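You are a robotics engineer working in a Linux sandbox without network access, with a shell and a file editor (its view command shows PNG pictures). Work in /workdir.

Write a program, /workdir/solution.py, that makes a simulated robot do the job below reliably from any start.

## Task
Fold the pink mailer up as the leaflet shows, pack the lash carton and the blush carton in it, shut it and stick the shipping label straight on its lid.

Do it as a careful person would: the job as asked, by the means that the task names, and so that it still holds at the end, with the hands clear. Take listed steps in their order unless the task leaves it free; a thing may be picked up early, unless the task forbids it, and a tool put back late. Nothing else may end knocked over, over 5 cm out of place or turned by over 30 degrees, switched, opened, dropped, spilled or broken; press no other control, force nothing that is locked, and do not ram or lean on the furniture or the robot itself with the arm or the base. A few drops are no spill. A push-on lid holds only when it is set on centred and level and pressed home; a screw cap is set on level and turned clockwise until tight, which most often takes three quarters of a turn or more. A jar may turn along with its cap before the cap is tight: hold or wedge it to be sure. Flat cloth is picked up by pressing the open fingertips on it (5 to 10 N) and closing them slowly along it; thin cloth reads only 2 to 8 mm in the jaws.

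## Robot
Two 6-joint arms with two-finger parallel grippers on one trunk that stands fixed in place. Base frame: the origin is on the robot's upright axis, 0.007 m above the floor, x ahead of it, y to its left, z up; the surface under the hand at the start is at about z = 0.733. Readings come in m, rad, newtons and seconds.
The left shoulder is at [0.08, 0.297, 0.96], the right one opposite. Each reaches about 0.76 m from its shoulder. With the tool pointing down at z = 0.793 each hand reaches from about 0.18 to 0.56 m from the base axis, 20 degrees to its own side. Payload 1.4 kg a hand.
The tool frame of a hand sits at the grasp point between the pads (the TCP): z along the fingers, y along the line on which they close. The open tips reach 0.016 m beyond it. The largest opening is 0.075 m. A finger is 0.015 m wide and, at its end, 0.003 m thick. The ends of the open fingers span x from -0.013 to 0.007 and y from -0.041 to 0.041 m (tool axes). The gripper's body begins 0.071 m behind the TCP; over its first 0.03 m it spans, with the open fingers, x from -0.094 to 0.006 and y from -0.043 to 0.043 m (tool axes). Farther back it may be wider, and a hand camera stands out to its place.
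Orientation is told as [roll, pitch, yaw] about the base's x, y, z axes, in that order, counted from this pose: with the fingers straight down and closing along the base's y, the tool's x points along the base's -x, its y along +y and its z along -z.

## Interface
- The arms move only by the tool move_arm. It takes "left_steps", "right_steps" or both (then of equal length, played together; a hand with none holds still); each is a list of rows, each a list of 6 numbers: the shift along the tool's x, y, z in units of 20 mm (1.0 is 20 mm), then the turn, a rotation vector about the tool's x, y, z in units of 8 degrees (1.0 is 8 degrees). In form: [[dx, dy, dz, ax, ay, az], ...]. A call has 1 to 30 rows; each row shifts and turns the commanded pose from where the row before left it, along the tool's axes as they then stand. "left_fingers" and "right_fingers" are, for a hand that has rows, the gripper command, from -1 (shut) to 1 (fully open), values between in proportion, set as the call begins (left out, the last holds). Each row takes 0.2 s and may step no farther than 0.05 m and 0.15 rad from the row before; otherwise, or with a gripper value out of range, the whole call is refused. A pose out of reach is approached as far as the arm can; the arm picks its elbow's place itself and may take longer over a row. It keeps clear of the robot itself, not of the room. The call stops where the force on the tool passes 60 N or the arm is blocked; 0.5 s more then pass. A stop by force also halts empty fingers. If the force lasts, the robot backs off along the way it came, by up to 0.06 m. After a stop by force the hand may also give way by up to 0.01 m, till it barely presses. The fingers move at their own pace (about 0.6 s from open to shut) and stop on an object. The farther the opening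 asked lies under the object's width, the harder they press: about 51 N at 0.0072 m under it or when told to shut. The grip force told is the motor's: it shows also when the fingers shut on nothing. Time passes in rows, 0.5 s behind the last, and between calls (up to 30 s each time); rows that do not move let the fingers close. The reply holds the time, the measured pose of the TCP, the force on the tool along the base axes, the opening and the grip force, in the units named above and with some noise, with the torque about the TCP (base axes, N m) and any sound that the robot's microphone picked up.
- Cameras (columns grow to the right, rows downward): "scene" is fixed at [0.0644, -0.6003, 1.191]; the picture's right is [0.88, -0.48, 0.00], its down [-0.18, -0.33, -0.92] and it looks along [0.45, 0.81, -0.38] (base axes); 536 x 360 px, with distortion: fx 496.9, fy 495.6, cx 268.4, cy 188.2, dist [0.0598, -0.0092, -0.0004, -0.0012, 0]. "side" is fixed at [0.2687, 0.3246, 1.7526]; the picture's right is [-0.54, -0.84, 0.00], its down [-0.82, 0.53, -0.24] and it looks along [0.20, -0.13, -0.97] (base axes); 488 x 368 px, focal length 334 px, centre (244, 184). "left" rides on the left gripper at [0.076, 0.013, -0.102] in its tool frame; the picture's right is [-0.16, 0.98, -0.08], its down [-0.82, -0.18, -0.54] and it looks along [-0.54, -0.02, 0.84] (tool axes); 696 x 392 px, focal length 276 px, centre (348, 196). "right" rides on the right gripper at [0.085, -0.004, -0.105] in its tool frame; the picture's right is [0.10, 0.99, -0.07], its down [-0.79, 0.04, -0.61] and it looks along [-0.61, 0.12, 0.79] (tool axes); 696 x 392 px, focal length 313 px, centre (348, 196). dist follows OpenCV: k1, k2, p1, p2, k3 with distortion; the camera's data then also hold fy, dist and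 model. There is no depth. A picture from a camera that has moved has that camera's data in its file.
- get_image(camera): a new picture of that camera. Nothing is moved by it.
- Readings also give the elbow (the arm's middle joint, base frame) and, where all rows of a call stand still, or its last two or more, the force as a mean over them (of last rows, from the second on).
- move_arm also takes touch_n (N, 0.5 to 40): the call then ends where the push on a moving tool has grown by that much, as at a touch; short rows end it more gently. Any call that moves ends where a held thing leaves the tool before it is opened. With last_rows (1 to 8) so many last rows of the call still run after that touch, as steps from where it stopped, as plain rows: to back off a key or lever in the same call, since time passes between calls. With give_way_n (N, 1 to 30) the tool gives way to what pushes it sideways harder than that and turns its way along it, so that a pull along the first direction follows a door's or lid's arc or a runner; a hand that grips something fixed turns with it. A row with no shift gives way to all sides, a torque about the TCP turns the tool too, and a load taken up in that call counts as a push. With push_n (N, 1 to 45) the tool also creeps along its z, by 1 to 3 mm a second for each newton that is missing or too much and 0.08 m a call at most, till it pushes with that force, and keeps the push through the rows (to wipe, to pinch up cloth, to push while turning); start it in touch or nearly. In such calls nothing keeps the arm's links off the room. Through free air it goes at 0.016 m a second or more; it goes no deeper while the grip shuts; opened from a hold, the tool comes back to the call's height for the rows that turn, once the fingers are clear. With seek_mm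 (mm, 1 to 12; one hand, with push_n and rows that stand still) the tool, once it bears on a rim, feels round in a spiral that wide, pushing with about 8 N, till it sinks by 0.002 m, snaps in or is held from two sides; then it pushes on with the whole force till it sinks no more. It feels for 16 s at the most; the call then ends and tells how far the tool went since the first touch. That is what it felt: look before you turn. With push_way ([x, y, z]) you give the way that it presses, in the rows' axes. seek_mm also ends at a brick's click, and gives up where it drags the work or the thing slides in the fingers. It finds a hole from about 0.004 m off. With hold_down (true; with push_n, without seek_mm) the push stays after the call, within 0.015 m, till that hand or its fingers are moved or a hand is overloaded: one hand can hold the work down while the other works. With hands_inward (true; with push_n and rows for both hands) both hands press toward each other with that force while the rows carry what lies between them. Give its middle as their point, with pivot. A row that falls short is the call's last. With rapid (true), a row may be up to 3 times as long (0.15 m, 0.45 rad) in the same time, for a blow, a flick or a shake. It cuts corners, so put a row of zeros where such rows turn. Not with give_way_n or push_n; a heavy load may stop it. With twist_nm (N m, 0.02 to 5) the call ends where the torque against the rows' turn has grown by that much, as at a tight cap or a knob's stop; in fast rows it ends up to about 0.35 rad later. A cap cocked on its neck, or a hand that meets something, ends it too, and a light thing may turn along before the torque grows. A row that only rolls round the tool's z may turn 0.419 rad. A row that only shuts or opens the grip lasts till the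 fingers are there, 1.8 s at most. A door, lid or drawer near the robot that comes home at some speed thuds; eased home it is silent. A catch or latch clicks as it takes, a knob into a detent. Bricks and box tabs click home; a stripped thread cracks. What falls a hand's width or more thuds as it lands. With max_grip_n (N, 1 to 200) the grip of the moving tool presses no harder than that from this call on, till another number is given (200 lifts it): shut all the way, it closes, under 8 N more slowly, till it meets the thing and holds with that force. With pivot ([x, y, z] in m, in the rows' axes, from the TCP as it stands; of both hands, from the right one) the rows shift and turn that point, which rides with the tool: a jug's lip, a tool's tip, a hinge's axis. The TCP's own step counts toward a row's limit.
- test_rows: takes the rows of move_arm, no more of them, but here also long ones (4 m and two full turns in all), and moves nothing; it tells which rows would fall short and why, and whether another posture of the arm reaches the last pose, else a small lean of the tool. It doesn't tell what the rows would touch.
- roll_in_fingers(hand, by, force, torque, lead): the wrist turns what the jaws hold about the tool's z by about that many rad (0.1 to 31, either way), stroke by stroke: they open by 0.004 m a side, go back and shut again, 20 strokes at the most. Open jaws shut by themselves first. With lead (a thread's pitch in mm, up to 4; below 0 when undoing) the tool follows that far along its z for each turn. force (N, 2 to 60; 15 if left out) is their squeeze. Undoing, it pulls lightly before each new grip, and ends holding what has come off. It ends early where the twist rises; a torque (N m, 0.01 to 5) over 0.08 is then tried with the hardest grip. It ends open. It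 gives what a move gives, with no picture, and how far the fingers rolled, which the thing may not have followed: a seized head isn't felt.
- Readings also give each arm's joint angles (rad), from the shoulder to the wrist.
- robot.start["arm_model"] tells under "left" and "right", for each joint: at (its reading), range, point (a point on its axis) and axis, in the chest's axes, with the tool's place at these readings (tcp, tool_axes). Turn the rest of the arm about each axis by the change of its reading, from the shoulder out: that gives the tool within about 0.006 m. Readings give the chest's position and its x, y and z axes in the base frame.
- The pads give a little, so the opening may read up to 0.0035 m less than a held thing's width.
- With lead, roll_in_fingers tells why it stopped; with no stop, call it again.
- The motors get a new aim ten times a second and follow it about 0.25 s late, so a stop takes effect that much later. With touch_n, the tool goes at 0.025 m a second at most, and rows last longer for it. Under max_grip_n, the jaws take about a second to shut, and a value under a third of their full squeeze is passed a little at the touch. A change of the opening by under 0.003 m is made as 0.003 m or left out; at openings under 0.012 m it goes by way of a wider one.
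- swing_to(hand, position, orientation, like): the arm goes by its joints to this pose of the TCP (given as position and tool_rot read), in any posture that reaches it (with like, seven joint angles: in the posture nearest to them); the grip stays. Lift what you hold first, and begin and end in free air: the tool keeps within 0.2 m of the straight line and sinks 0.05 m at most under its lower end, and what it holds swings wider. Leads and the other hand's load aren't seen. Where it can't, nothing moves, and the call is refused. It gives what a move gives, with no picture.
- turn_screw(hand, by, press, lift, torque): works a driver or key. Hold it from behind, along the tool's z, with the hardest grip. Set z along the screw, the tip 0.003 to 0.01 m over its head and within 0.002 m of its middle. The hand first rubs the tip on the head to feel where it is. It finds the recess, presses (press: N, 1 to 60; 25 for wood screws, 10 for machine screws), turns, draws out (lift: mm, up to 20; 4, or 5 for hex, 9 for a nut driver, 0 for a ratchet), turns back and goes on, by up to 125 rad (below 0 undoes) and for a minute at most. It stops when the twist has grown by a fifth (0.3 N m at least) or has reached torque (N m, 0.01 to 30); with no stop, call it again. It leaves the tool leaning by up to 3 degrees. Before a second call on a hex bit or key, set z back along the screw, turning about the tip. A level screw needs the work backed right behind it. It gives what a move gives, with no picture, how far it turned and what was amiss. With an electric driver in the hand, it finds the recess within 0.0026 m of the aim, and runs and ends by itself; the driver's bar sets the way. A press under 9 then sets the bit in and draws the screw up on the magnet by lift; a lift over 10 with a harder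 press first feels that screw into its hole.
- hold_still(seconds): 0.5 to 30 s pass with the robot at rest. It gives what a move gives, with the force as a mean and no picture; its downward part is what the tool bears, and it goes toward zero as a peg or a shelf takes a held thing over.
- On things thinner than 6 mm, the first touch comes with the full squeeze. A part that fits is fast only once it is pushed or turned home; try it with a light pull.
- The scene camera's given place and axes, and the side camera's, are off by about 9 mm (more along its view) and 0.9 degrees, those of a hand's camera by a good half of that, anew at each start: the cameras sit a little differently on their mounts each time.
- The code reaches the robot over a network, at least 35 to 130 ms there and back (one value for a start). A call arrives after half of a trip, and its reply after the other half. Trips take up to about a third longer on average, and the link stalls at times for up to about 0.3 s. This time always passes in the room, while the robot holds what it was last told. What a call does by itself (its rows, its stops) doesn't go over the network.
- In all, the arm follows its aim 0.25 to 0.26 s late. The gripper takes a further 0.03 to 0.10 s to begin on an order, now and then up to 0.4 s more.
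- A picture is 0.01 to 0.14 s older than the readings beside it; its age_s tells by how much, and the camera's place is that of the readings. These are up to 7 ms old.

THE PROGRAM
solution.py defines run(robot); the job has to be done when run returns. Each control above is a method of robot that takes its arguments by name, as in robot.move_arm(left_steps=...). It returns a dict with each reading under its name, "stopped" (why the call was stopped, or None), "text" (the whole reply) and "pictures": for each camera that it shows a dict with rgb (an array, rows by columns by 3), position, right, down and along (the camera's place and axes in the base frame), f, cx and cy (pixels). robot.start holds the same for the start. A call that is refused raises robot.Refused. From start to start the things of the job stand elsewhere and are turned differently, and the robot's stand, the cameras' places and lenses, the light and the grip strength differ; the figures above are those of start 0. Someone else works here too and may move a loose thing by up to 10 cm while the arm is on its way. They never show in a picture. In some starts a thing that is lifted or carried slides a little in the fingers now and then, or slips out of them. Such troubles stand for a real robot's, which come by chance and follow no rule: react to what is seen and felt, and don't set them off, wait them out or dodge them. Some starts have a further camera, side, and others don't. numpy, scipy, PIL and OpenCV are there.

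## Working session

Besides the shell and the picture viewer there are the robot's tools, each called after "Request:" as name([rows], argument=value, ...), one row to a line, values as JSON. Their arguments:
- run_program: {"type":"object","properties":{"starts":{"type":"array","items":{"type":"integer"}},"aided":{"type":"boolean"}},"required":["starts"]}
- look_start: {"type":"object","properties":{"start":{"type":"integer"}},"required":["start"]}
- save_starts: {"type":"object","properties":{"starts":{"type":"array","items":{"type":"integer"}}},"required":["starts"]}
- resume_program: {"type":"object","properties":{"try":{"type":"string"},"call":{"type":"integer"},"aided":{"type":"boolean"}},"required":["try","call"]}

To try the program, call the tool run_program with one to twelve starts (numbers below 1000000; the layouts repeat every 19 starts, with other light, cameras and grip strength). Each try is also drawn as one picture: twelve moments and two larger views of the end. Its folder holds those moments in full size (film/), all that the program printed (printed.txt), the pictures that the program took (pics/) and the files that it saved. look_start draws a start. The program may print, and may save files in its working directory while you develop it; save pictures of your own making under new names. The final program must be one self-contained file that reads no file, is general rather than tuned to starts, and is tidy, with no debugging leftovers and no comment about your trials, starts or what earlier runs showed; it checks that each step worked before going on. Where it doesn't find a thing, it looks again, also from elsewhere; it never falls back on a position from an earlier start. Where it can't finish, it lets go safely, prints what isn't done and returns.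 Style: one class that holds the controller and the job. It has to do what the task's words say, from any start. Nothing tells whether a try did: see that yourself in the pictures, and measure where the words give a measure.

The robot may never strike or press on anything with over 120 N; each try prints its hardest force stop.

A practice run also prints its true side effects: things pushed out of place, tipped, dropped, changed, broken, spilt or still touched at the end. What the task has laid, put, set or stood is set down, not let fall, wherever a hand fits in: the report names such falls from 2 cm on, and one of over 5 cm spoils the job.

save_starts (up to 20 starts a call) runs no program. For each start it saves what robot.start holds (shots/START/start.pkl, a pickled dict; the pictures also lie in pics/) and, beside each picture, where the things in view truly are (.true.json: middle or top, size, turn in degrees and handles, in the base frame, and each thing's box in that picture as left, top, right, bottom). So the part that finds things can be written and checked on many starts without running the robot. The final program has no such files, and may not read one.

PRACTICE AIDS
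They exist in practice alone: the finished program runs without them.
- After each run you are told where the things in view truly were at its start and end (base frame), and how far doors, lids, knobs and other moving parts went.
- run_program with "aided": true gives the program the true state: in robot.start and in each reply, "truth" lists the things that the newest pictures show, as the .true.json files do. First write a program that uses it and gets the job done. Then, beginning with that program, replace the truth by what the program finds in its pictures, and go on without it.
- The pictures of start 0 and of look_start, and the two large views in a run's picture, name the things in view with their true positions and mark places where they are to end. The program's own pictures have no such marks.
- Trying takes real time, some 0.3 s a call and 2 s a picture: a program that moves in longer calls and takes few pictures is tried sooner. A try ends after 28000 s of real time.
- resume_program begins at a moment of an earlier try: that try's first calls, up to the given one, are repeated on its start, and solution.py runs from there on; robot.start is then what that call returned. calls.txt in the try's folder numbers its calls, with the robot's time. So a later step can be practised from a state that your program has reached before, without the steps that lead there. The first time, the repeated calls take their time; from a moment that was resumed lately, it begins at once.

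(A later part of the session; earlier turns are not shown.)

```bash
cd /workdir && cat src/e_fold.py dev/e10.py dev/chain.py dev/devlib.py build.sh last.sh
```

```text
    # ---------------------------------------------------------------- path points on the mailer

    def near(self, hand, place, along, camera=(0, -1, 0), push=(0, 0, 0), pad=(0, 0, 0), on=BASE):
        """A path point in the mailer's frame, given for the left hand and mirrored for the right.

        pad leads from place to the middle of the jaws; on is a panel's frame that carries it all along.
        """
        flip = np.diag([SIDE[hand], 1, 1]) @ on[:3, :3]
        rot = aimed(flip @ along, flip @ camera)
        shift = rot[:, 1] * np.sign(rot[:, 1] @ flip @ pad) * np.linalg.norm(pad)
        return spot(self.box, carry(on, place) * [SIDE[hand], 1, 1] + shift, rot, flip @ push)

    def place_of(self, hand):
        """Where a hand's fingertips are in the mailer's frame, mirrored for the right hand."""
        return carry(invert(self.box), self.tip(hand)[:3, 3]) * [SIDE[hand], 1, 1]

    def shifted(self, hand, by):
        """The path point, without a push, that lies by so much (mailer's axes, mirrored) from the hand's goal."""
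        return pose(self.box[:3, :3] @ (np.array([SIDE[hand], 1, 1]) * by)) @ self.goal[hand][0], np.zeros(3)

    def stand_by(self, hand):
        return self.near(hand, (-230, -70, 160), slant(15, 20), slant(90, -110))

    def hold_down(self, hand, x, y, along, camera, force=24, height=45):
        """Presses the mailer on the table with shut fingers."""
        point = lambda z, push=0: self.near(hand, (x, y, z), along, camera, (0, 0, -push))
        rise = [self.shifted(hand, (0, 0, z)) for z in (0, max(0, height - self.place_of(hand)[2]))]
        self.move(fingers={hand: 0}, speed=200, **{hand: rise + [point(height), point(8), point(4), point(4, force)]})

    def let_go(self, hand, back=(0, 0, 100), width=None):
        """Takes the load off a hand, opens it to width and draws it back."""
        self.move(fingers=None if width is None else {hand: width},
                  **{hand: [self.shifted(hand, by) for by in ((0, 0, 0), (0, 0, 0), back)]})

    def grip(self, hand, force=200):
        """Shuts the jaws where they are; gives the width of what they hold."""
        self.move(fingers={hand: 0}, squeeze=force, **{hand: [self.goal[hand]] * (2 if force > 50 else 4)})
        return self.opening(hand)

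    # ---------------------------------------------------------------- folding the tray

    def by_edge(self, hand, crease, y, pitch=0.0):
        """Gives a function for path points on arcs about the crease of a side panel that lies flat."""
        def arc(radius, angle, lean, inward=0, lift=0, pad=0, z=0):
            c, s = np.cos(angle * DEG), np.sin(angle * DEG)
            return self.near(hand, (crease - radius * c, y, z + radius * s), slant(lean, 0) + [0, pitch, 0], pad=(pad, 0, 0),
                             push=(inward * c + lift * s, 0, lift * c - inward * s))
        return arc

    def prise(self, hand, arc, length, top=46):
        """Bends a flat side panel up by its cut edge, so that it stays ajar; tells whether the finger held on."""
        self.move(fingers={hand: 0}, speed=200, **{hand: [arc(length + 8, 0, 3, z=z) for z in (60, 8)]})
        path = [arc(length + 8, 0, 3, 0, -4)] * 2 + [arc(length + 4, 0, 3, 3, -4), arc(length, 0, 3, 6, -4), arc(length, 0, 3, 5.5, -1)]
        path += [arc(length, a, 3 - 0.4 * a, 5.5, 1.6 * min(1, a / 13)) for a in np.array([0, 0.1, 0.25, 0.5, 0.75, 1]) * top]
        self.move(speed=100, **{hand: path})
        held = np.linalg.norm(self.tip(hand)[:3, 3] - path[-1][0][:3, 3]) < 14
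        status(self, f"V {held}", hand)
        self.move(fingers={hand: 0}, **{hand: [arc(length + 2, top - 6, -10), arc(length + 20, top - 16, 5)]})
        return held

    def pinch(self, hand, arc, length, depth=26):
        """Gets a finger under a panel that is ajar and pinches it."""
        self.move(fingers={hand: 30}, **{hand: [arc(length + 20, 12, 35, pad=15), arc(length + 12, 3, 48, pad=15),
                                                arc(length - 12, 3, 48, 1, -1, 15), arc(length - 14, 25, 48, 2, 1, 15),
                                                arc(length - depth, 42, 48, 1, 1, 15)]})
        status(self, "under", hand)
        self.move(fingers={hand: 0}, squeeze=200, speed=40, **{hand: [arc(length - depth, 42, 48)]})
        status(self, "grip", hand)
        return self.opening(hand) > 1

    def start_wall(self, wall):
        """Starts the front or back wall's crease by pulling the wall up by its left ear."""
        way, pitch = (1, 0) if wall == "back" else (-1, 0.45)
        if not self.prise("left", self.by_edge("left", -95, way * 82, 0.2 * (way > 0)), 52) or not self.pinch("left", self.by_edge("left", -95, way * 90, pitch), 52):
            raise RuntimeError("no ear")
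        place = self.place_of("left")
        point = lambda angle, pull: self.near("left", place, slant(48, 0) + [0, pitch, 0], push=(0, 0, pull), on=folded({wall: angle})[wall])
        self.move(left=[point(15, 2), point(32, 2), point(50, 2)]); status(self, 50, "left"); snap(self, "f")
        self.move(left=[point(36, 1), point(22, 0)]); status(self, 22, "left")
        self.let_go("left", (-45, 0, 25), 25)

    def fold_front_wall(self):
        def point(angle, radius=50, pull=0, press=0):
            frame = folded({"front": angle})["front"]
            return self.near("left", carry(frame, (-22, -56.5 - radius, -2)), slant(40, 90), (-1, 0, 0), frame[:3, :3] @ [0, press, pull])
        self.move(fingers={"left": 0}, speed=200, left=[point(50, 120), point(20, 85), point(6, 80)])
        self.move(speed=100, left=[point(7, 52), point(12, 45, 2, 3), point(25, 47, 5, 3), point(45, 48, 6, 3)]); status(self, 45, "left"); snap(self, "l")
        self.move(left=[point(a, 50, 6, 3) for a in (65, 85, 100)]); status(self, 100, "left")
        self.move(left=[point(120, 50, 6, 2), point(140, 50, 9, 1)]); status(self, 140, "left"); snap(self, "l")
        self.note(self.robot.hold_still(seconds=5))
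        self.move(left=[point(125, 50, 4), point(105, 50, 2), point(85), point(60, 60), point(70, 120)]); status(self, "off", "left")

    def behind_lid(self, angle, pull=0, depth=10, press=0):
        """A path point at which the left hand's open jaws have the wing between them and push the lid at its edge."""
        fold, dip = (np.interp(angle, (5, 25, 50, 90, 145), values) * DEG for values in ((34, 30, 24, 8, -3), (-25, -10, 8, 25, 24)))
        along = np.array([np.cos(fold) * np.cos(dip), -np.sin(dip), -np.sin(fold) * np.cos(dip)])
        return self.near("left", (-87.2, 188, 0) + depth * along, along, (0, -1, 0), (pull * np.sin(fold) / 2, -press, pull), (0, 0, 20),
                         folded({"back": angle})["back"])

    def fold_back_wall(self):
        self.hold_down("right", -10, 2, slant(38, 65), slant(90, -150), height=15); status(self, "hold", "right")
        low = lambda x, y, z: self.near("left", (x, y, z), slant(52, 28), pad=(0, 0, 20))
        self.move(fingers={"left": 40}, speed=200, left=[low(-175, 150, 50), low(-160, 165, 8), low(-115, 186, 8)]); status(self, "in", "left")
        self.move(speed=100, left=[self.behind_lid(16, 0.5, 0), self.behind_lid(28, 1.5)]); status(self, 28, "left"); snap(self, "f")
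        self.move(left=[self.behind_lid(a, 2.3) for a in (45, 65, 85, 96)]); status(self, 96, "left"); snap(self, "f")
        self.move(left=[self.behind_lid(a, pull) for a, pull in ((80, 1.3), (65, 0.7), (50, 0))]); status(self, 50, "left")
        self.hold_down("right", -200, -22, slant(35, 78), slant(90, -102), 28, 70); status(self, "hold", "right")
        self.move(left=[self.behind_lid(a, pull, press=pull / 2) for a, pull in ((70, 1), (85, 1.6), (100, 2.2))]); status(self, 100, "left")
        self.move(left=[self.behind_lid(a, pull, press=1) for a, pull in ((115, 2.2), (130, 2.2), (145, 3))]); status(self, 145, "left"); snap(self, "f")
        self.note(self.robot.hold_still(seconds=5))
        self.move(left=[self.behind_lid(a, pull) for a, pull in ((130, 1.5), (110, 1), (90, 0.3), (78, 0))])
        self.let_go("left", (-90, -15, 40))

def relocate(j):
    j.look('side'); status(j,'seen'); j.box=j.gauge@true_box(j.robot.T); j.box[2,3]=j.table
def teleport(j,x,y,d):
    for h in SIDE: j.let_go(h,(-40,0,80))
    j.box=level_pose(x,y,j.table,(d-90)*DEG); r=j.robot.rep; q=r.d.qpos; q[0]=2
    j.move(speed=300,**{h:[j.hover(h,330,220,180,yaw=-20)] for h in SIDE})
    q[:3]=x/1e3,y/1e3,r.z; q[3:7]=np.cos((d-90)*DEG/2),0,0,np.sin((d-90)*DEG/2); j.note(j.robot.hold_still(seconds=.5)); r.touch={}
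def steps(j):
    def front0():
        j.move(speed=250,**{h:[j.stand_by(h)] for h in SIDE}); j.look('left')
        j.hold_down('right',0,20,slant(36,10),slant(90,-170),30); status(j,'hold','right'); j.start_wall('front')
    yield 'front0',front0
    yield 'front',j.fold_front_wall
    yield 'back0',lambda:(j.move(left=[j.stand_by('left')],speed=250),j.start_wall('back'))
    yield 'back',j.fold_back_wall
def experiment(j,tag):
    if tag is None:
        j.calibrate(); j.gauge=j.box@invert(true_box(j.robot.T)); keep(j,'cal'); tag='cal'
    todo=list(steps(j)); names=[t for t,_ in todo]
    for t,f in todo[names.index(tag)+1 if tag in names else 0:][:int(j.robot.opt.get('k',99))]:
        f(); relocate(j); keep(j,t)

# ======================= development only =======================
import pickle, time, os, sys, traceback
np.set_printoptions(precision=1,suppress=True,linewidth=220)
_f=None; _p=print
def dprint(*a,**k):
    global _f
    if not os.path.basename(os.getcwd())[:3].isdigit(): return _p(*a,**k)
    if _f is None: _f=open('out.txt','w')
    _p(*a,**k,file=_f,flush=True)
class Rec:
    def __init__(s,robot):
        s.rep=None; s.opt={}; s.r=robot; s.start=robot.start; s.Refused=robot.Refused; s.log=[('start',{},robot.start,None)]; s.job=None; s.n=0; s.T={}; s.upd(robot.start)
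    def upd(s,r):
        s.fresh={t['name']:t for t in r.get('truth') or []}; s.T.update(s.fresh)
    def __getattr__(s,name):
        def f(**k):
            r=getattr(s.r,name)(**k); s.n+=1; s.upd(r); q=dict(r); q['n']=s.n
            if q.get('pictures') and not s.rep: q['pictures']={c:{**p,'rgb':cv2.imencode('.png',p['rgb'])[1]} for c,p in q['pictures'].items()}
            s.log.append((name,k,q,pickle.dumps({a:getattr(s.job,a,None) for a in('aim','goal','box','angles')}) if s.job else None))
            e=[l for l in r['text'].split('\n') if l and not l.startswith(('left_','right_','chest','time','taken')) and 'joints allow' not in l]
            if e and name!='test_rows': dprint('   !',s.n,r.get('time'),e)
            return r
        return f
    def save(s): pickle.dump(s.log,open('log.pkl','wb'))
TRUE_NAME={k:'pink mailer '+{'front':'front wall','back':'back wall','tuck':'tuck flap'}.get(k,k).replace('outer','outer wall').replace('inner','inner wall').replace('top','wall top').replace('wing','lid wing') for k in PANELS if k!='floor'}
def true_angles(T): return {k:T[n]['now'] for k,n in TRUE_NAME.items() if n in T}
def snap(j,*a,**k):
    if j.robot.rep: j.robot.rep.snap(*a,**k)
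def short(n): return ''.join(w[0] for w in n.split()[2:])
def true_box(T):
    m=T['pink mailer']; y=m['yaw']*DEG
    for n in('outer wall',):
        a,b=T.get('pink mailer right '+n),T.get('pink mailer left '+n)
        if a and b and 'pivot' in a: d=np.array(a['pivot'])-b['pivot']; y=np.arctan2(d[1],d[0])
    return level_pose(*(np.array(m['centre'])*1e3-[0,0,1.35]),y)
def status(j,tag='',*hands):
    R=j.robot; s=f'[{R.n} {j.reading["time"]}] {tag}'
    for h in hands: s+=f' {h[0]}{carry(invert(j.box),j.tip(h)[:3,3]).round()} F{(j.box[:3,:3].T@j.force(h)).round()} w{j.opening(h):.1f}'
    if 'pink mailer' in R.fresh and j.box is not None:
        d=invert(j.box)@getattr(j,'gauge',BASE)@true_box(R.fresh); s+=f' box{d[:3,3].round()} {yaw_of(d)/DEG:.0f}'+(f' tilt{R.fresh["pink mailer"]["tilt"]}' if R.fresh["pink mailer"]["tilt"] else '')
    s+=' '+' '.join(f"{short(n)}={t['now']:.0f}" for n,t in sorted(R.fresh.items()) if 'now' in t and abs(t['now'])>2.5)
    if R.rep: s+=' | '+' '.join(f'{k}:{f:.0f}'.replace(' ','_') for k,f in R.rep.touch.items() if f>.3); R.rep.touch={}
    dprint(s.replace('.  ',' ').replace('. ',' ').replace('.]',']').replace('  ',' '))
def keep(j,tag):
    d={k:v for k,v in j.__dict__.items() if k not in('robot',)}; d['reading']={k:v for k,v in d['reading'].items() if k!='pictures'}
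    if j.robot.rep: return j.robot.opt.get('nokeep') or pickle.dump((j.robot.rep.state(),d),open(f'/workdir/st/{tag}.pkl','wb'))
    pickle.dump((j.robot.n,tag,d),open(f'state_{j.robot.n}_{tag}.pkl','wb')); dprint('== state',j.robot.n,tag)
def make_job(robot):
    """fresh job, or the kept state that matches a resumed moment"""
    import glob
    R=Rec(robot)
    if robot.start.get('time',1)==0: j=MailerJob(R); R.job=j; return j,None
    st=robot.start
    for f in sorted(glob.glob('/workdir/runs/*/state_*.pkl'),reverse=True):
        n,tag,d=pickle.load(open(f,'rb')); r=d['reading']
        if abs(r['time']-st['time'])<.25 and all(np.abs(np.array(r[k])-st[k]).max()<.003 for k in('left_position','right_position')):
            j=MailerJob.__new__(MailerJob); j.__dict__.update(d); j.robot=R; j.reading=st; R.job=j; R.n=n; dprint('resumed',f); return j,tag
    raise Exception('no state '+st['text'])
def rpy(r,p,y): return Rotation.from_euler('xyz',[r,p,y],degrees=True).as_matrix()@DOWN
def run(robot):
    j,tag=make_job(robot)
    try: experiment(j,tag)
    except Exception: dprint(traceback.format_exc()[-900:])
    finally: j.robot.save()
def replay(run):
    """job (from the run's or its parent's kept state) and its views"""
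    import glob
    L=pickle.load(open(run+'/log.pkl','rb')); fs=sorted(glob.glob(run+'/state_*.pkl'),key=lambda f:int(f.split('state_')[1].split('_')[0]))
    first=open(run+'/out.txt').readline()
    if first.startswith('resumed'): fs=[first.split()[1]]
    j=MailerJob.__new__(MailerJob); j.__dict__.update(pickle.load(open(fs[0],'rb'))[2]); V=[]; T={}
    for name,k,r,st in L:
        if 'left_position' in r: j.reading=r
        if st: j.__dict__.update(pickle.loads(st))
        fresh={t['name']:t for t in r.get('truth') or []}; T={**T,**fresh}
        if name=='get_image':
            c=k['camera']; v=dict(r['pictures'][c],name=c,n=r['n'],T=T,fresh=fresh,reading=j.reading,box=j.box,angles=getattr(j,'angles',None)); v['rgb']=cv2.imdecode(v['rgb'],1)
            if c in SIDE: v.update(joints=j.read_joints(c),eye=j.tool(c)@j.mount[c])
            else: v['eye']=j.fixed_eye[c]
            V.append(v)
    return j,V,L
def dirn(lean,az): return np.array([np.sin(lean*DEG)*np.cos(az*DEG),np.sin(lean*DEG)*np.sin(az*DEG),-np.cos(lean*DEG)])
#!/bin/bash
# build.sh exp.py : dev build ; build.sh : final
cd /workdir
if [ -n "$1" ]; then cat src/[a-y]_*.py dev/devlib.py $@ > solution.py; cat src/[a-y]_*.py dev/devlib.py > lib.py; else cat src/*.py > solution.py; fi
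python3 -m py_compile solution.py
#!/bin/bash
cd /workdir; n=$(ls runs | tail -1 | cut -d_ -f1); for d in runs/${n}_*; do echo "## $d"; cat $d/out.txt; done; date
```

```bash
cd /workdir && cat rep.py des.py t11.py
```

```text
"""my own rough physics model of arms + blank.  python3 rep.py [state-to-load] [key=value ...]"""
import sys,pickle,numpy as np,mujoco,cv2,importlib.util,traceback,json,glob,time,os
from scipy.spatial import ConvexHull
sp=importlib.util.spec_from_file_location('S',os.environ.get('SOL','/workdir/solution.py')); S=importlib.util.module_from_spec(sp); sp.loader.exec_module(S)
D=S.DEG; v=lambda a:' '.join('%.6g'%x for x in np.ravel(a))
def prism(c,z0,z1): c=np.array(c,float); return np.r_[np.c_[c,np.full(len(c),z0)],np.c_[c,np.full(len(c),z1)]]
def box(x0,x1,y0,y1,z0,z1): return prism([(x0,y0),(x1,y0),(x1,y1),(x0,y1)],z0,z1)
def rod(a,b,r,r2=None):
    a,b=np.array(a,float),np.array(b,float); R=S.aimed(b-a,(.3,.5,.8)); t=np.arange(8)*np.pi/4; c=np.c_[np.cos(t),np.sin(t)]@R[:,:2].T
    return np.r_[a+r*c,b+(r2 or r)*c]
SEC=[(16,-6,2),(-1,-14,5),(-21,-34,10.5),(-38,-58,18),(-56,-60,26)]
def finger(s): return [np.array([(x,s*y,z) for z,xb,t in SEC[i:i+2] for x in(xb,6.5) for y in(0,t)]) for i in range(4)]+[box(-95,-58,0,s*12,-56,-42)]
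ARM={6:[('slider',box(-94,6,-43,43,-80,-57)),('wrist',rod((-44,0,-80),(-44,0,-195),31)),('cam',box(76,108,-16,16,-131,-99)),('stalk',rod((-14,0,-108),(78,0,-113),6))],
     3:[('j5',rod((25,0,-74),(95,0,-74),33)),('j4',rod((0,-35,0),(0,35,0),31))],2:[('fore',rod((0,0,40),(225,0,60),42,33))],1:[('upper',rod((0,0,0),(0,0,264),35))]}
def parts(name):
    c=S.PANELS[name][3]
    if name=='floor':
        P=[box(-89,89,-56.5,56.5,0,2.7)]
        for s in(-1,1): P+=[box(s*94,s*98.2,-56.5,56.5,0,2.7)]
        return P
    P=[prism(c,0,2.7)]
    if 'inner' in name: s=np.sign(c[0][0]); P+=[box(s*229,s*231.5,y*19,y*39,0,2.7) for y in(-1,1)]
    return P
def layout(n):
    T={}
    for f in glob.glob(f'/workdir/shots/{n}/pics/*.true.json'):
        d=json.load(open(f))
        for t in (d if isinstance(d,list) else d['things']): T[t['name']]=t
    l=T['shipping label']; y=(l['yaw']+90)*D
    T['label feeder']=dict(centre=np.array(l['centre'])+[.04*np.cos(y),.04*np.sin(y),-.0375],size=[.12,.118,.075],yaw=l['yaw'])
    return T
def draw(polys,eye,at,size=(520,400),f=700):
    """polys: (vertices, colour, simplices)"""
    R=S.aimed(np.array(at,float)-eye,np.cross(np.array(at,float)-eye,(1e-3,0,1))); W,H=size; im=np.full((H,W,3),225,np.uint8); Z=np.zeros((H,W),np.float32); I=np.zeros((H,W),np.int16)
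    for k,(V,col) in enumerate(polys):
        L=(V-eye)@R; hull=ConvexHull(L)
        if L[:,2].min()<20: continue
        P=L[:,:2]/L[:,2:]*f+[W/2,H/2]
        for tri,e in zip(hull.simplices,hull.equations):
            if e[3]<=1e-6: continue
            p=P[tri]; x0,y0=np.maximum(p.min(0).astype(int)-1,0); x1,y1=np.minimum(p.max(0).astype(int)+2,[W,H])
            if x1<=x0 or y1<=y0: continue
            m=np.zeros((y1-y0,x1-x0),np.uint8); cv2.fillConvexPoly(m,np.int32((p-[x0,y0])*16),1,shift=4)
            yy,xx=np.ogrid[y0:y1,x0:x1]; z=np.minimum(-(e[0]*(xx-W/2)/f+e[1]*(yy-H/2)/f+e[2])/e[3],1/L[tri,2].min()); m=(m>0)&(z>Z[y0:y1,x0:x1])
            Z[y0:y1,x0:x1][m]=z[m]; I[y0:y1,x0:x1][m]=k+1; im[y0:y1,x0:x1][m]=np.array(col)*(.65+.35*(e[:3]@[-.4,-.6,-.69]))
    e=(I!=np.roll(I,1,0))|(I!=np.roll(I,1,1)); im[e]=im[e]*.55
    return im
def colour(n): return (200,130,90) if n.startswith('L.') else (90,170,110) if n.startswith('R.') else (120,120,120) if 'feeder' in n else (40,140,250) if 'carton' in n else (120,200,250) if 'ear' in n or 'wing' in n else (190,160,250)
VIEWS=dict(f=(0,-650,420),l=(-700,-60,260),r=(700,-60,260),b=(60,750,300),t=(0,-30,850),bl=(-450,450,450),fl=(-420,-480,400),F=(0,-750,60),L=(-750,0,60),R=(750,0,60),B=(0,750,60))
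def views(polys,B,which,zoom=1,at=(0,20,60)): return np.hstack([draw(polys,S.carry(B,VIEWS[w]),S.carry(B,at),(440,360),750*zoom) for w in which.split()])
class Rep:
    class Refused(Exception): pass
    def __init__(s,n=9,mu=.9,mut=.45,muc=.45,crease=1.,seed=0,err=0.,x=None,y=None,yaw=None,**k):
        T=s.T=layout(int(n)); m=T['pink mailer']; s.z=z=m['foot_top_z'][0]; meshes=[]; s.verts=[]; s.rng=np.random.default_rng(int(seed))
        if x is not None: m['centre']=[x/1e3,y/1e3,0]; m['yaw']=yaw
        if k.get('clear'):
            for i,nm in enumerate(('lash carton','blush carton','label feeder')): T[nm]['centre']=[1.2,i*.3,T[nm]['centre'][2]]
        def g(name,V,cls,extra=''):
            meshes.append(f'<mesh name="m{len(meshes)}" vertex="{v(np.array(V)/1e3)}"/>'); s.verts.append((f'{name}#{len(meshes)}',np.array(V,float)))
            if name[1]=='.': extra='contype="2" conaffinity="5"' if name[0]=='L' else 'contype="4" conaffinity="3"'
            return f'<geom name="{name}#{len(meshes)}" type="mesh" mesh="m{len(meshes)-1}" class="{cls}" {extra}/>'
        def panel(name,origin):
            par,way,cr,c=S.PANELS[name]; h=np.array([way[0]*cr,way[1]*cr,1.35]) if par else np.zeros(3)
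            head=f'<body name="{name}" pos="{v((h-origin)/1e3)}"><joint name="{name}" axis="{way[1]} {-way[0]} 0" range="-0.6 2.443" damping="0.004" armature="2e-5" frictionloss="0.004" solreflimit="0.004 1"/>' if par else f'<body name="floor" pos="{v(m["centre"][:2])} {z}" euler="0 0 {m["yaw"]*D}"><freejoint/>'
            return head+''.join(g(name,P-h,'card') for P in parts(name))+''.join(panel(k,h) for k in S.PANELS if S.PANELS[k][0]==name)+'</body>'
        W=panel('floor',0); act=''; eq=''
        for h,sg in S.SIDE.items():
            H=h[0].upper()+'.'; p=np.array([60,300*sg,960.])
            for i in range(6):
                W+=f'<body pos="{v(p/1e3)}" gravcomp="1"><inertial pos="{v(S.LINKS[i]/2e3)}" mass="{[.2,1.4,1,.45,.4,.7][i]}" diaginertia=".001 .001 .001"/><joint name="{h}{i}" axis="{v(np.eye(3)[S.AXES[i]])}" armature="{[.03,.002][i>2]}" damping="{[6,6,5,1.5,.7,.5][i]}" frictionloss="{[.35,.35,.35,.08,.04,.04][i]}"/>'+''.join(g(H+a,V,'arm') for a,V in ARM.get(i,[])); p=S.LINKS[i]
                act+=f'<position joint="{h}{i}" kp="{S.STIFFNESS[i]/1e3}"/>'
            W+=f'<body name="{h}" pos="{v(p/1e3)}" xyaxes="-1 0 0 0 1 0">'+''.join(g(H+a,V,'arm') for a,V in ARM[6])
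            for q in(-1,1):
                W+=f'<body name="{h}f{q}" gravcomp="1"><inertial pos="0 0 -.03" mass=".07" diaginertia="3e-5 3e-5 3e-5"/><joint name="{h}f{q}" type="slide" axis="0 {q} 0" range="0 .0375" damping="300" armature="1" solreflimit="0.004 1"/>'+''.join(g(H+['tip','fing','fin','fin','fin'][i],V,'pad') for i,V in enumerate(finger(q)))+'</body>'
                act+=f'<position joint="{h}f{q}" kp="14000" forcerange="-51 51"/>'
            eq+=f'<equality><joint joint1="{h}f1" joint2="{h}f-1" solref="0.004 1"/></equality><contact><exclude body1="{h}f1" body2="{h}f-1"/></contact>'
            W+='</body>'*7
        for nm in('lash carton','blush carton','label feeder'):
            t=T[nm]; a=np.array(t['size'])*500
            W+=f'<body name="{nm}" pos="{v(t["centre"])}" euler="0 0 {t["yaw"]*D}">'+('<freejoint/>' if 'carton' in nm else '')+g(nm,box(-a[0],a[0],-a[1],a[1],-a[2],a[2]),'card','density="400"')+'</body>'
        X=f'''<mujoco><compiler angle="radian"/><option timestep="0.002" integrator="implicitfast" cone="elliptic" impratio="10" iterations="30" tolerance="1e-6"/><default><geom solref="0.004 1" solimp="0.98 0.998 0.0005"/>
        <default class="card"><geom density="170" friction="{muc}"/></default><default class="arm"><geom mass="0" friction=".6" priority="2"/></default><default class="pad"><geom mass="0" friction="{mu}" priority="2"/></default></default>
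        <asset>{"".join(meshes)}</asset><worldbody><geom name="table#" type="plane" size="2 2 1" pos="0 0 {z}" friction="{mut}" priority="1"/>{W}</worldbody><actuator>{act}</actuator>{eq}</mujoco>'''
        s.m=m=mujoco.MjModel.from_xml_string(X); s.d=d=mujoco.MjData(m); s.names=[k for k in S.PANELS if k!='floor']
        s.j=np.array([m.joint(k).id for k in s.names]); s.q=m.jnt_qposadr[s.j]; s.peak=np.full(len(s.j),13*D); s.relax=np.zeros(len(s.j)); s.rest=np.zeros(len(s.j))
        s.My=crease*np.array([{'front':190,'back':190,'lid':174,'tuck':164,'ear':58,'outer':114,'top':107,'inner':107,'wing':100}[k.split()[-1]] for k in s.names])*.00172
        s.aim={h:S.pose((300,200*sg,z*1e3+200),S.DOWN) for h,sg in S.SIDE.items()}; s.grip={h:75. for h in S.SIDE}; s.cmd={}
        s.qa={h:m.joint(h+'0').qposadr[0] for h in S.SIDE}; s.touch={}; s.film=[]
        for i,h in enumerate(S.SIDE):
            s.cmd[h]=S.arm_joints(h,s.aim[h])[0]; d.qpos[s.qa[h]:][:8]=d.ctrl[8*i:8*i+8]=np.r_[s.cmd[h],.0375,.0375]
        s.gn=[m.geom(i).name.split('#')[0] for i in range(m.ngeom)]; s.play(.2); s.start=s.reply(); s.start['time']=0
        s.start['pictures']=pickle.load(open(f'/workdir/shots/{int(n)}/start.pkl','rb'))['pictures']
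    KEYS=('peak','relax','rest','aim','grip','cmd')
    def state(s): return pickle.dumps((s.d.qpos,s.d.ctrl,s.d.time,s.m.actuator_forcerange,[getattr(s,k) for k in s.KEYS]))
    def load(s,b):
        s.d.qpos[:],s.d.ctrl[:],s.d.time,s.m.actuator_forcerange[:],r=pickle.loads(b); s.__dict__.update(zip(s.KEYS,r)); s.play(.02)
    def play(s,t,to=None):
        m,d=s.m,s.d; n=int(round(t/.02)); a=dict(s.cmd); f=np.zeros(6)
        for k in range(n):
            for i,h in enumerate(S.SIDE):
                if to and h in to: s.cmd[h]=a[h]+(to[h]-a[h])*(k+1)/n
                d.ctrl[8*i:8*i+6]+=(s.cmd[h]-d.ctrl[8*i:8*i+6])*.2; d.ctrl[8*i+6:8*i+8]+=np.clip((s.grip[h] if s.grip[h]>.01 else -5)/2e3-d.ctrl[8*i+6],-.00125,.00125)
            q=d.qpos[s.q]; s.peak=np.maximum(s.peak,q); s.relax+=(q>s.peak-.1)*(q>1)*(1-s.relax)*.02/4
            s.rest=(s.peak-13*D)*(.54+.1*s.relax); m.qpos_spring[s.q]=s.rest; m.jnt_stiffness[s.j]=s.My*(1-.25*(1-np.exp(-(s.peak-13*D)/.5)))/(s.peak-(s.peak-13*D)*.54)
            mujoco.mj_step(m,d,10)
            if k%5==4:
                for i in range(d.ncon):
                    a1,b1=sorted(s.gn[x] for x in d.contact.geom[i])
                    if a1[1]=='.': mujoco.mj_contactForce(m,d,i,f); key=a1+'>'+b1; s.touch[key]=max(s.touch.get(key,0),f[0])
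    def frame(s,name): b=s.d.body(name); return S.pose(b.xpos*1e3,b.xmat.reshape(3,3))
    def reply(s,text=''):
        d=s.d; r=dict(stopped=None,text=text,time=round(d.time,1),pictures={})
        for i,h in enumerate(S.SIDE):
            q=d.qpos[s.qa[h]:][:8]; F=S.arm_frames(h,q[:6]); r[h+'_position']=F[6][:3,3]/1e3; r[h+'_tool_rot']=S.Rotation.from_matrix(F[6][:3,:3]@S.DOWN).as_euler('xyz')
            J=np.c_[S.joint_torques(F,F[6][:3,3],np.eye(3))/1e3,[f[:3,a] for f,a in zip(F,S.AXES)]]; w=-np.linalg.lstsq(J,d.actuator_force[8*i:8*i+6],rcond=1e-2)[0]
            r[h+'_wrist_force']=w[:3]; r[h+'_torque']=w[3:]; r[h+'_gripper_width']=max(0,q[6]+q[7]); r[h+'_finger_force']=-d.actuator_force[8*i+6]
        def thing(n,F,p=(0,0,0)): return dict(name=n,centre=S.carry(F,p)/1e3,yaw=S.yaw_of(F)/D,tilt=round(np.arccos(min(1,F[2,2]))/D),size=s.T[n]['size'])
        r['truth']=[thing('pink mailer',s.frame('floor'),(0,0,1.35))]+[thing(n,s.frame(n)) for n in('lash carton','blush carton','label feeder')]+[s.T['shipping label']]+[dict(name=S.TRUE_NAME[k],now=a/D) for k,a in zip(s.names,d.qpos[s.q])]
        return r
    def move_arm(s,max_grip_n=None,**k):
        hs=[h for h in S.SIDE if h+'_steps' in k]
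        for h in hs:
            if h+'_fingers' in k: s.grip[h]=(k[h+'_fingers']+1)*37.5
            if max_grip_n: i=8*(h=='right')+6; s.m.actuator_forcerange[i:i+2,0]=-min(51,max_grip_n); s.m.dof_damping[s.m.jnt_dofadr[s.m.actuator_trnid[i:i+2,0]]]=min(300,20*max_grip_n)
        for rows in zip(*[k[h+'_steps'] for h in hs]):
            for h,row in zip(hs,rows): s.aim[h]=s.aim[h]@S.nudge(np.array(row)*([20]*3+[8*D]*3))
            to={h:S.arm_joints(h,s.aim[h])[0] for h in hs}
            for h in hs:
                if S.body_gap(S.arm_frames(h,to[h]))<0: s.touch[h+' GUARD']=99
            s.play(.2,to)
        s.play(.5); return s.reply()
    def hold_still(s,seconds): s.play(seconds); return s.reply()
    def get_image(s,camera): return dict(text='',pictures={camera:s.start['pictures'][camera]})
    def snap(s,which='bl',zoom=1,at=(0,20,60),tag=''):
        P=[(S.carry(s.frame(int(s.m.geom(n).bodyid[0])),V),colour(n)) for n,V in s.verts if 'upper' not in n]; F=s.frame('floor')
        for w in which.split():
            im=views(P,S.level_pose(*F[:3,3],S.yaw_of(F)),w,zoom,at); cv2.putText(im,f'{s.d.time:.0f}s {w} {tag}',(4,16),0,.5,(0,0,0)); s.film.append(im)
def sheet(F,name,cols=3):
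    F=F+[F[0]*0]*(-len(F)%cols if len(F)>cols else 0); cv2.imwrite(name,np.vstack([np.hstack(F[i:i+cols]) for i in range(0,len(F),cols)]))
def trial(tag=None,**o):
    rep=Rep(**o); R=S.Rec(rep); j=S.MailerJob(R); R.job=j; R.rep=rep; R.opt=o
    if tag: b,d=pickle.load(open(f'/workdir/st/{tag}.pkl','rb')); rep.load(b); j.__dict__.update(d); R.upd(rep.reply())
    else: j.box=S.true_box(R.T); j.table=j.box[2,3]; j.gauge=np.eye(4); tag='cal'
    if o.get('err'):
        for h in S.SIDE: j.errors[h][9:12]=rep.rng.normal(0,o['err'],3)
    try: S.experiment(j,tag)
    except Exception: print(' <'.join(f'{f.name}:{f.lineno}' for f in traceback.extract_tb(sys.exc_info()[2])[:0:-1]),repr(sys.exc_info()[1]))
    return rep,j
if __name__=='__main__':
    o={a.split('=')[0]:float(a.split('=')[1]) for a in sys.argv[1:] if '=' in a}; t=time.time()
    rep,j=trial(*[a for a in sys.argv[1:] if '=' not in a],**o); print('took %.0f s'%(time.time()-t))
    if rep.film: sheet(rep.film,'/workdir/v/rep.png')
from lib import *
import itertools
def F(h,sp): q,m=arm_joints(h,sp[0]@pose(-TIP)); return arm_frames(h,q),m
def card_gap(balls,B,angles,skip=()):
    g=999; fr=folded(angles)
    for n,(_,_,_,c) in PANELS.items():
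        if n in skip: continue
        c=np.array(c); lo,hi=c.min(0),c.max(0)
        g=min(g,block_gap(balls,B@fr[n]@pose((*(lo+hi)/2,1.35)),(*(hi-lo)/2,1.35)))
    return g
def own(h,sp,z=740):
    f,m=F(h,sp); b=arm_balls(f)
    return b,m/DEG,body_gap(f),(b[6:,2]-b[6:,3]).min()-z
def dirn(lean,az): return np.array([np.sin(lean*DEG)*np.cos(az*DEG),np.sin(lean*DEG)*np.sin(az*DEG),-np.cos(lean*DEG)])
def BX(x,y,d): return level_pose(x,y,740,(d-90)*DEG)
def N(B,hand,*a,**k):
    j=MailerJob.__new__(MailerJob); j.box=B; return j.near(hand,*a,**k)
def search(hand,Bs,grid,others,cards,top=5,w=(1,2,1,2,1.5)):
    """grid rows: x,y,lean,heading,cam (left-hand convention)"""
    O=[np.concatenate([own(OTHER[hand],s)[0] for s in others(B)]) for B in Bs]; res=[]
    print('other',[np.min([own(OTHER[hand],s)[1:] for s in others(B)],0).round() for B in Bs])
    for g in itertools.product(*grid):
        m=[]
        for i,(B,L) in enumerate(zip(Bs,O)):
            b,r,bg,t=own(hand,N(B,hand,(g[0],g[1],4),slant(g[2],g[3]),slant(90,g[4])))
            if r<3: break
            m.append((ball_gap(b,L),r,bg,t,min(card_gap(b[2:],B,c,('floor',)) for c in cards)))
        else: res.append(((np.min(m,0)*w).min(),g,np.min(m,0).round()))
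    for r in sorted(res,key=lambda r:-r[0])[:top]: print(r[1],'arm,reach,body,table,card',r[2])
from des import *
def J(B): j=MailerJob.__new__(MailerJob); j.box=B; return j
Bs=[BX(435,40,0),BX(445,130,8),BX(445,60,14)]
search('right',Bs,[(-20,10,35),(-10,0,10),(22,30,38),(25,40,55,70),(180,-160,-140,-120,-100)],lambda B:[J(B).behind_lid(a) for a in (20,60,96)],[{'back':a,'front':80} for a in (85,95)],top=5)
```

View /workdir/start0/pics/000_side.png

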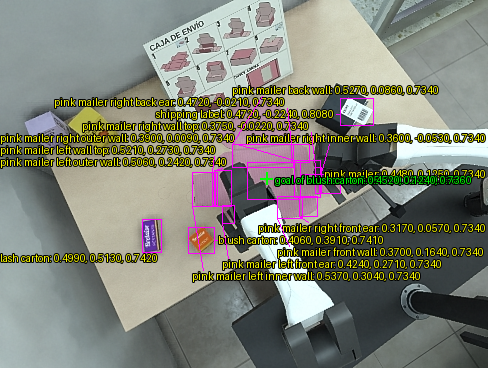

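```bash
cd /workdir && python3 - <<'E'
import re
p='src/e_fold.py'; s=open(p).read()
s=s.replace('point(32, 2), point(50, 2)]); status(self, 50','point(32, 2), point(46 - 4 * way, 2)]); status(self, 50')
s=s.replace('self.hold_down("right", -10, 2, slant(38, 65), slant(90, -150), height=15)','self.hold_down("right", 0, 0, slant(38, 55), slant(90, -105), height=25)')
s=s.replace('self.move(left=[self.behind_lid(a, pull) for a, pull in ((80, 1.3), (65, 0.7), (50, 0))])','self.move(fingers={"left": 14}, left=[self.behind_lid(a, pull, gap=14) for a, pull in ((80, 1.3), (65, 0.7), (50, 0))])')
s=s.replace('def behind_lid(self, angle, pull=0, depth=10, press=0):','def behind_lid(self, angle, pull=0, depth=10, press=0, gap=40):').replace('-press, pull), (0, 0, 20),','-press, pull), (0, 0, gap / 2),')
s=s.replace('press=pull / 2) for','press=pull / 2, gap=14) for').replace('pull, press=1) for','pull, press=1, gap=14) for').replace('self.behind_lid(a, pull) for a, pull in ((130','self.behind_lid(a, pull, gap=14) for a, pull in ((130')
open(p,'w').write(s)
E
./build.sh dev/e10.py dev/chain.py && python3 rep.py n=9
```

```text
[3 5.6] hold r[ 2 20 6] F[ 1 -1 32] w0.0 box[-0 0 -0] -0 | R.tip>floor:16
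[5 10.0] V True l[-134 -82 38] F[-8 -2 3] w0.0 box[-0 0 -0] 0 lfe=45 | R.tip>floor:8 L.tip>table:5 L.tip>left_front_ear:7
[7 14.0] under l[-106 -89 27] F[-4 2 -2] w30.1 box[-0 0 -0] 0 lfe=40 | R.tip>floor:8 L.tip>left_front_ear:6 L.fing>left_front_ear:1
[8 14.9] grip l[-114 -89 19] F[ 2 -1 2] w2.5 box[-0 0 -0] 0 lfe=42 | R.tip>floor:8 L.tip>left_front_ear:7 L.fing>left_front_ear:7
[9 17.2] 50 l[-114 -65 38] F[ 1 -5 -0] w2.4 box[-0 0 -0] -0 fw=49 lfe=42 | R.tip>floor:13 L.tip>left_front_ear:15 L.fing>left_front_ear:14
[10 18.5] 22 l[-114 -81 29] F[-1 2 -1] w2.4 box[-0 0 -0] 0 fw=22 lfe=42 | R.tip>floor:9 L.tip>left_front_ear:16 L.fing>left_front_ear:16
[12 19.8] seen | R.tip>floor:8 L.fing>left_front_ear:1
[14 26.2] 45 l[-22 -87 35] F[ 1 -3 -6] w0.0 box[ 0 0 -0] 0 fw=54 lfe=17 | R.tip>floor:17 L.tip>front:10 L.fing>front:8
[15 27.3] 100 l[-22 -57 45] F[-1 -8 3] w0.0 box[ 0 0 -0] -0 fw=93 lfe=18 | R.tip>floor:16 L.tip>front:6 L.fing>front:2
[16 28.2] 140 l[-21 -25 32] F[-1 -7 7] w0.0 box[ 1 2 -0] -0 fw=136 lfe=3 | R.tip>floor:17 L.tip>front:16
[18 35.1] off l[ -24 -100 111] F[-1 1 -1] w0.0 box[ 1 2 -0] -0 fw=77 lfe=17 | R.tip>floor:17 L.tip>front:9
[19 35.1] seen | 
[22 42.6] V True l[-135 81 38] F[-9 -6 2] w0.0 box[ 0 0 -0] -0 fw=77 lbe=42 lfe=17 | R.tip>floor:17 L.tip>table:22 L.tip>left_back_ear:7
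[24 46.4] under l[-108 90 26] F[-3 7 -1] w30.1 box[ 0 0 -0] -0 fw=77 lbe=38 lfe=17 | R.tip>floor:17 L.tip>left_back_ear:5 L.fing>left_back_ear:2
[25 47.3] grip l[-114 90 19] F[ 1 -6 1] w2.5 box[ 0 0 -0] -0 fw=77 lbe=42 lfe=17 | R.tip>floor:17 L.tip>left_back_ear:16 L.fing>left_back_ear:18
[26 49.4] 50 l[-114 71 36] F[ 0 5 -3] w2.5 box[ 0 0 -0] -0 bw=40 fw=77 lbe=42 lfe=17 | R.tip>floor:17 L.tip>left_back_ear:16 L.fing>left_back_ear:18
[27 50.5] 22 l[-114 81 30] F[ 1 -3 -0] w2.5 box[ 0 -0 -0] -0 bw=21 fw=77 lbe=42 lfe=17 | R.tip>floor:17 L.tip>left_back_ear:13 L.fing>left_back_ear:13
[29 51.8] seen | R.tip>floor:17 L.fing>left_back_ear:2 L.tip>left_back_ear:1
[30 56.7] hold r[1 2 7] F[ 1 0 26] w0.0 box[-35 -39 -0] -26 bw=12 fw=70 lbe=17 lfe=17 | R.tip>floor:25 R.cam>right_front_ear:1
[31 58.6] in l[-101 185 24] F[ 0 -6 1] w40.0 box[-35 -39 -0] -26 bw=12 fw=70 lbe=17 lfe=17 | R.tip>floor:25 R.cam>right_front_ear:1
[32 60.1] 28 l[-66 167 80] F[-0 -1 -1] w40.0 box[-35 -39 -0] -26 bw=12 fw=70 lbe=17 lfe=17 | R.tip>floor:25 R.cam>right_front_ear:1
[33 62.8] 96 l[-73 17 122] F[-2 3 -0] w40.0 box[-35 -39 -0] -26 bw=12 fw=70 lbe=17 lfe=17 | R.tip>floor:25 R.cam>right_front_ear:1
[34 65.1] 50 l[-73 137 102] F[ 1 -4 0] w14.0 box[-35 -39 -0] -26 bw=12 fw=70 lbe=17 lfe=17 | R.tip>floor:25 R.cam>right_front_ear:1
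[35 69.6] hold r[199 -24 4] F[-0 -1 30] w0.0 box[-35 -40 12] -27 tilt12 bw=13 fw=77 lbe=17 lfe=18 | R.tip>floor:24 R.cam>right_front_ear:0 R.tip>table:17
[36 71.9] 100 l[-77 21 117] F[-1 3 -0] w14.0 box[-35 -40 12] -27 tilt12 bw=13 fw=77 lbe=17 lfe=18 | R.tip>table:19
[37 74.2] 145 l[-80 -50 71] F[-3 1 7] w13.7 box[-36 -42 -0] -27 bw=12 fw=78 lbe=17 lfe=17 | R.tip>table:20 L.fin>front:5
[41 83.6] seen | R.tip>table:20 L.fin>front:6
took 8 s
```

```bash
cd /workdir && sed -i 's/slant(90, -105), height=25)/slant(90, -105), height=70)/' src/e_fold.py && ./build.sh dev/e10.py dev/chain.py && python3 rep.py back0 n=9
```

```text
[1 57.1] hold r[1 0 7] F[ 1 -1 26] w0.0 box[ 0 -0 -0] 0 bw=12 fw=77 lbe=17 lfe=17 | R.tip>floor:26
[2 59.0] in l[-107 187 23] F[-1 -6 1] w40.0 box[ 0 0 -0] -0 bw=13 fw=77 lbe=17 lfe=17 | R.tip>floor:26 L.fing>left_wing:2
[3 60.5] 28 l[-87 175 66] F[-5 1 -2] w40.3 box[ 1 1 -0] -1 bw=28 fw=77 lbe=17 lfe=17 llw=8 l=3 | R.tip>floor:28 L.fing>left_wing:5 L.fin>left_wing:6
[4 63.2] 96 l[-85 33 117] F[-2 9 -3] w40.4 box[ 1 -0 -0] -0 bw=88 fw=77 lbe=17 lfe=17 llw=8 l=8 | R.tip>floor:31 L.fin>left_wing:4 L.fing>left_wing:2 L.tip>left_wing:1 R.slider>lid:1 R.fin>lid:6
[5 65.5] 50 l[-78 140 104] F[-1 -4 1] w14.4 box[-0 -2 -0] 1 bw=51 fw=77 lbe=17 lfe=17 llw=17 | R.tip>floor:29 L.tip>lid:3 R.fin>lid:5 L.tip>left_wing:1 L.fing>left_wing:2 L.fin>left_wing:4
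[6 70.0] hold r[199 -23 6] F[-0 -2 31] w0.0 box[13 -9 7] 7 tilt4 bw=44 fw=77 lbe=17 lfe=17 llw=9 row=3 | R.tip>floor:25 L.tip>lid:3 L.fin>left_wing:3 R.tip>right_inner:16
[7 72.3] 100 l[-78 27 122] F[-2 5 1] w14.1 box[ 12 -11 0] 8 bw=88 fw=77 lbe=17 lfe=17 llw=4 l=6 | L.tip>lid:1 R.tip>right_inner:16 L.fin>left_wing:1 L.fing>left_wing:2
[8 74.6] 145 l[-77 -54 68] F[-1 2 4] w14.2 box[ 12 -12 0] 8 bw=132 fw=77 lbe=4 lfe=17 llw=3 l=16 | L.fing>left_wing:8 R.tip>right_inner:18 L.tip>lid:1 L.tip>left_wing:7 L.fin>left_wing:3 R.slider>right_wing:6
[12 84.0] seen | L.tip>left_wing:4 R.tip>right_inner:17 L.fin>left_wing:1 R.slider>right_wing:3 L.tip>lid:0 L.fing>left_wing:0
took 3 s
```

```bash
cd /workdir && sed -i 's/slant(90, -105), height=70)/slant(90, -128), height=70)/' src/e_fold.py && sed -i 's/    def get_image(s,camera): return dict(text=.., *pictures/    def get_image(s,camera): return dict(text="",truth=s.reply()["truth"],pictures/' rep.py && ./build.sh dev/e10.py dev/chain.py && python3 rep.py back0 n=9
```

```text
[1 56.3] hold r[1 0 7] F[ 1 -1 26] w0.0 box[-0 0 -0] 0 bw=12 fw=77 lbe=17 lfe=17 | R.tip>floor:19
[2 58.2] in l[-107 187 23] F[-1 -6 1] w40.0 box[ 0 0 -0] -0 bw=13 fw=77 lbe=17 lfe=17 | R.tip>floor:19 L.fing>left_wing:2
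[3 59.7] 28 l[-87 175 66] F[-5 1 -2] w40.3 box[ 1 1 -0] -1 bw=29 fw=77 lbe=17 lfe=17 llw=8 l=3 | R.tip>floor:21 L.fin>left_wing:7
[4 62.4] 96 l[-84 32 116] F[-1 9 -3] w40.4 box[ 1 1 -0] -1 bw=92 fw=77 lbe=17 lfe=17 llw=9 l=5 | R.tip>floor:21 L.fin>left_wing:4 L.fing>left_wing:2 L.tip>left_wing:3 R.slider>lid:4
[5 64.7] 50 l[-77 140 105] F[-1 -3 1] w14.3 box[ 1 -0 -0] -0 bw=53 fw=77 lbe=17 lfe=17 llw=17 | R.tip>floor:21 L.tip>lid:4 L.tip>left_wing:3 L.fing>left_wing:1 L.fin>left_wing:3 R.slider>lid:1
[6 69.2] hold r[199 -22 6] F[ 0 -2 31] w0.0 box[11 -7 5] 5 tilt3 bw=46 fw=77 lbe=17 lfe=17 llw=10 | R.tip>floor:19 L.tip>lid:2 L.fin>left_wing:3 R.tip>right_inner:8
[7 71.5] 100 l[-78 27 122] F[-2 5 1] w14.1 box[11 -9 0] 5 bw=91 fw=77 lbe=17 lfe=17 llw=5 l=6 | L.tip>lid:2 L.fin>left_wing:2 R.tip>right_inner:16 L.fing>left_wing:1 L.tip>left_wing:0
[8 73.8] 145 l[-78 -50 71] F[-1 3 5] w14.2 box[ 10 -10 0] 6 bw=136 fw=77 lbe=3 lfe=17 llw=4 l=7 | L.fing>left_wing:4 R.tip>right_inner:16 L.tip>lid:1 L.tip>left_wing:3 R.slider>right_wing:3 L.fin>left_wing:0
[12 83.2] seen box[ 10 -10 0] 6 bw=76 fw=77 lbe=17 lfe=17 llw=3 | L.tip>left_wing:5 R.tip>right_inner:16 L.tip>lid:6 R.slider>right_wing:1 L.fin>left_wing:1
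took 3 s
```

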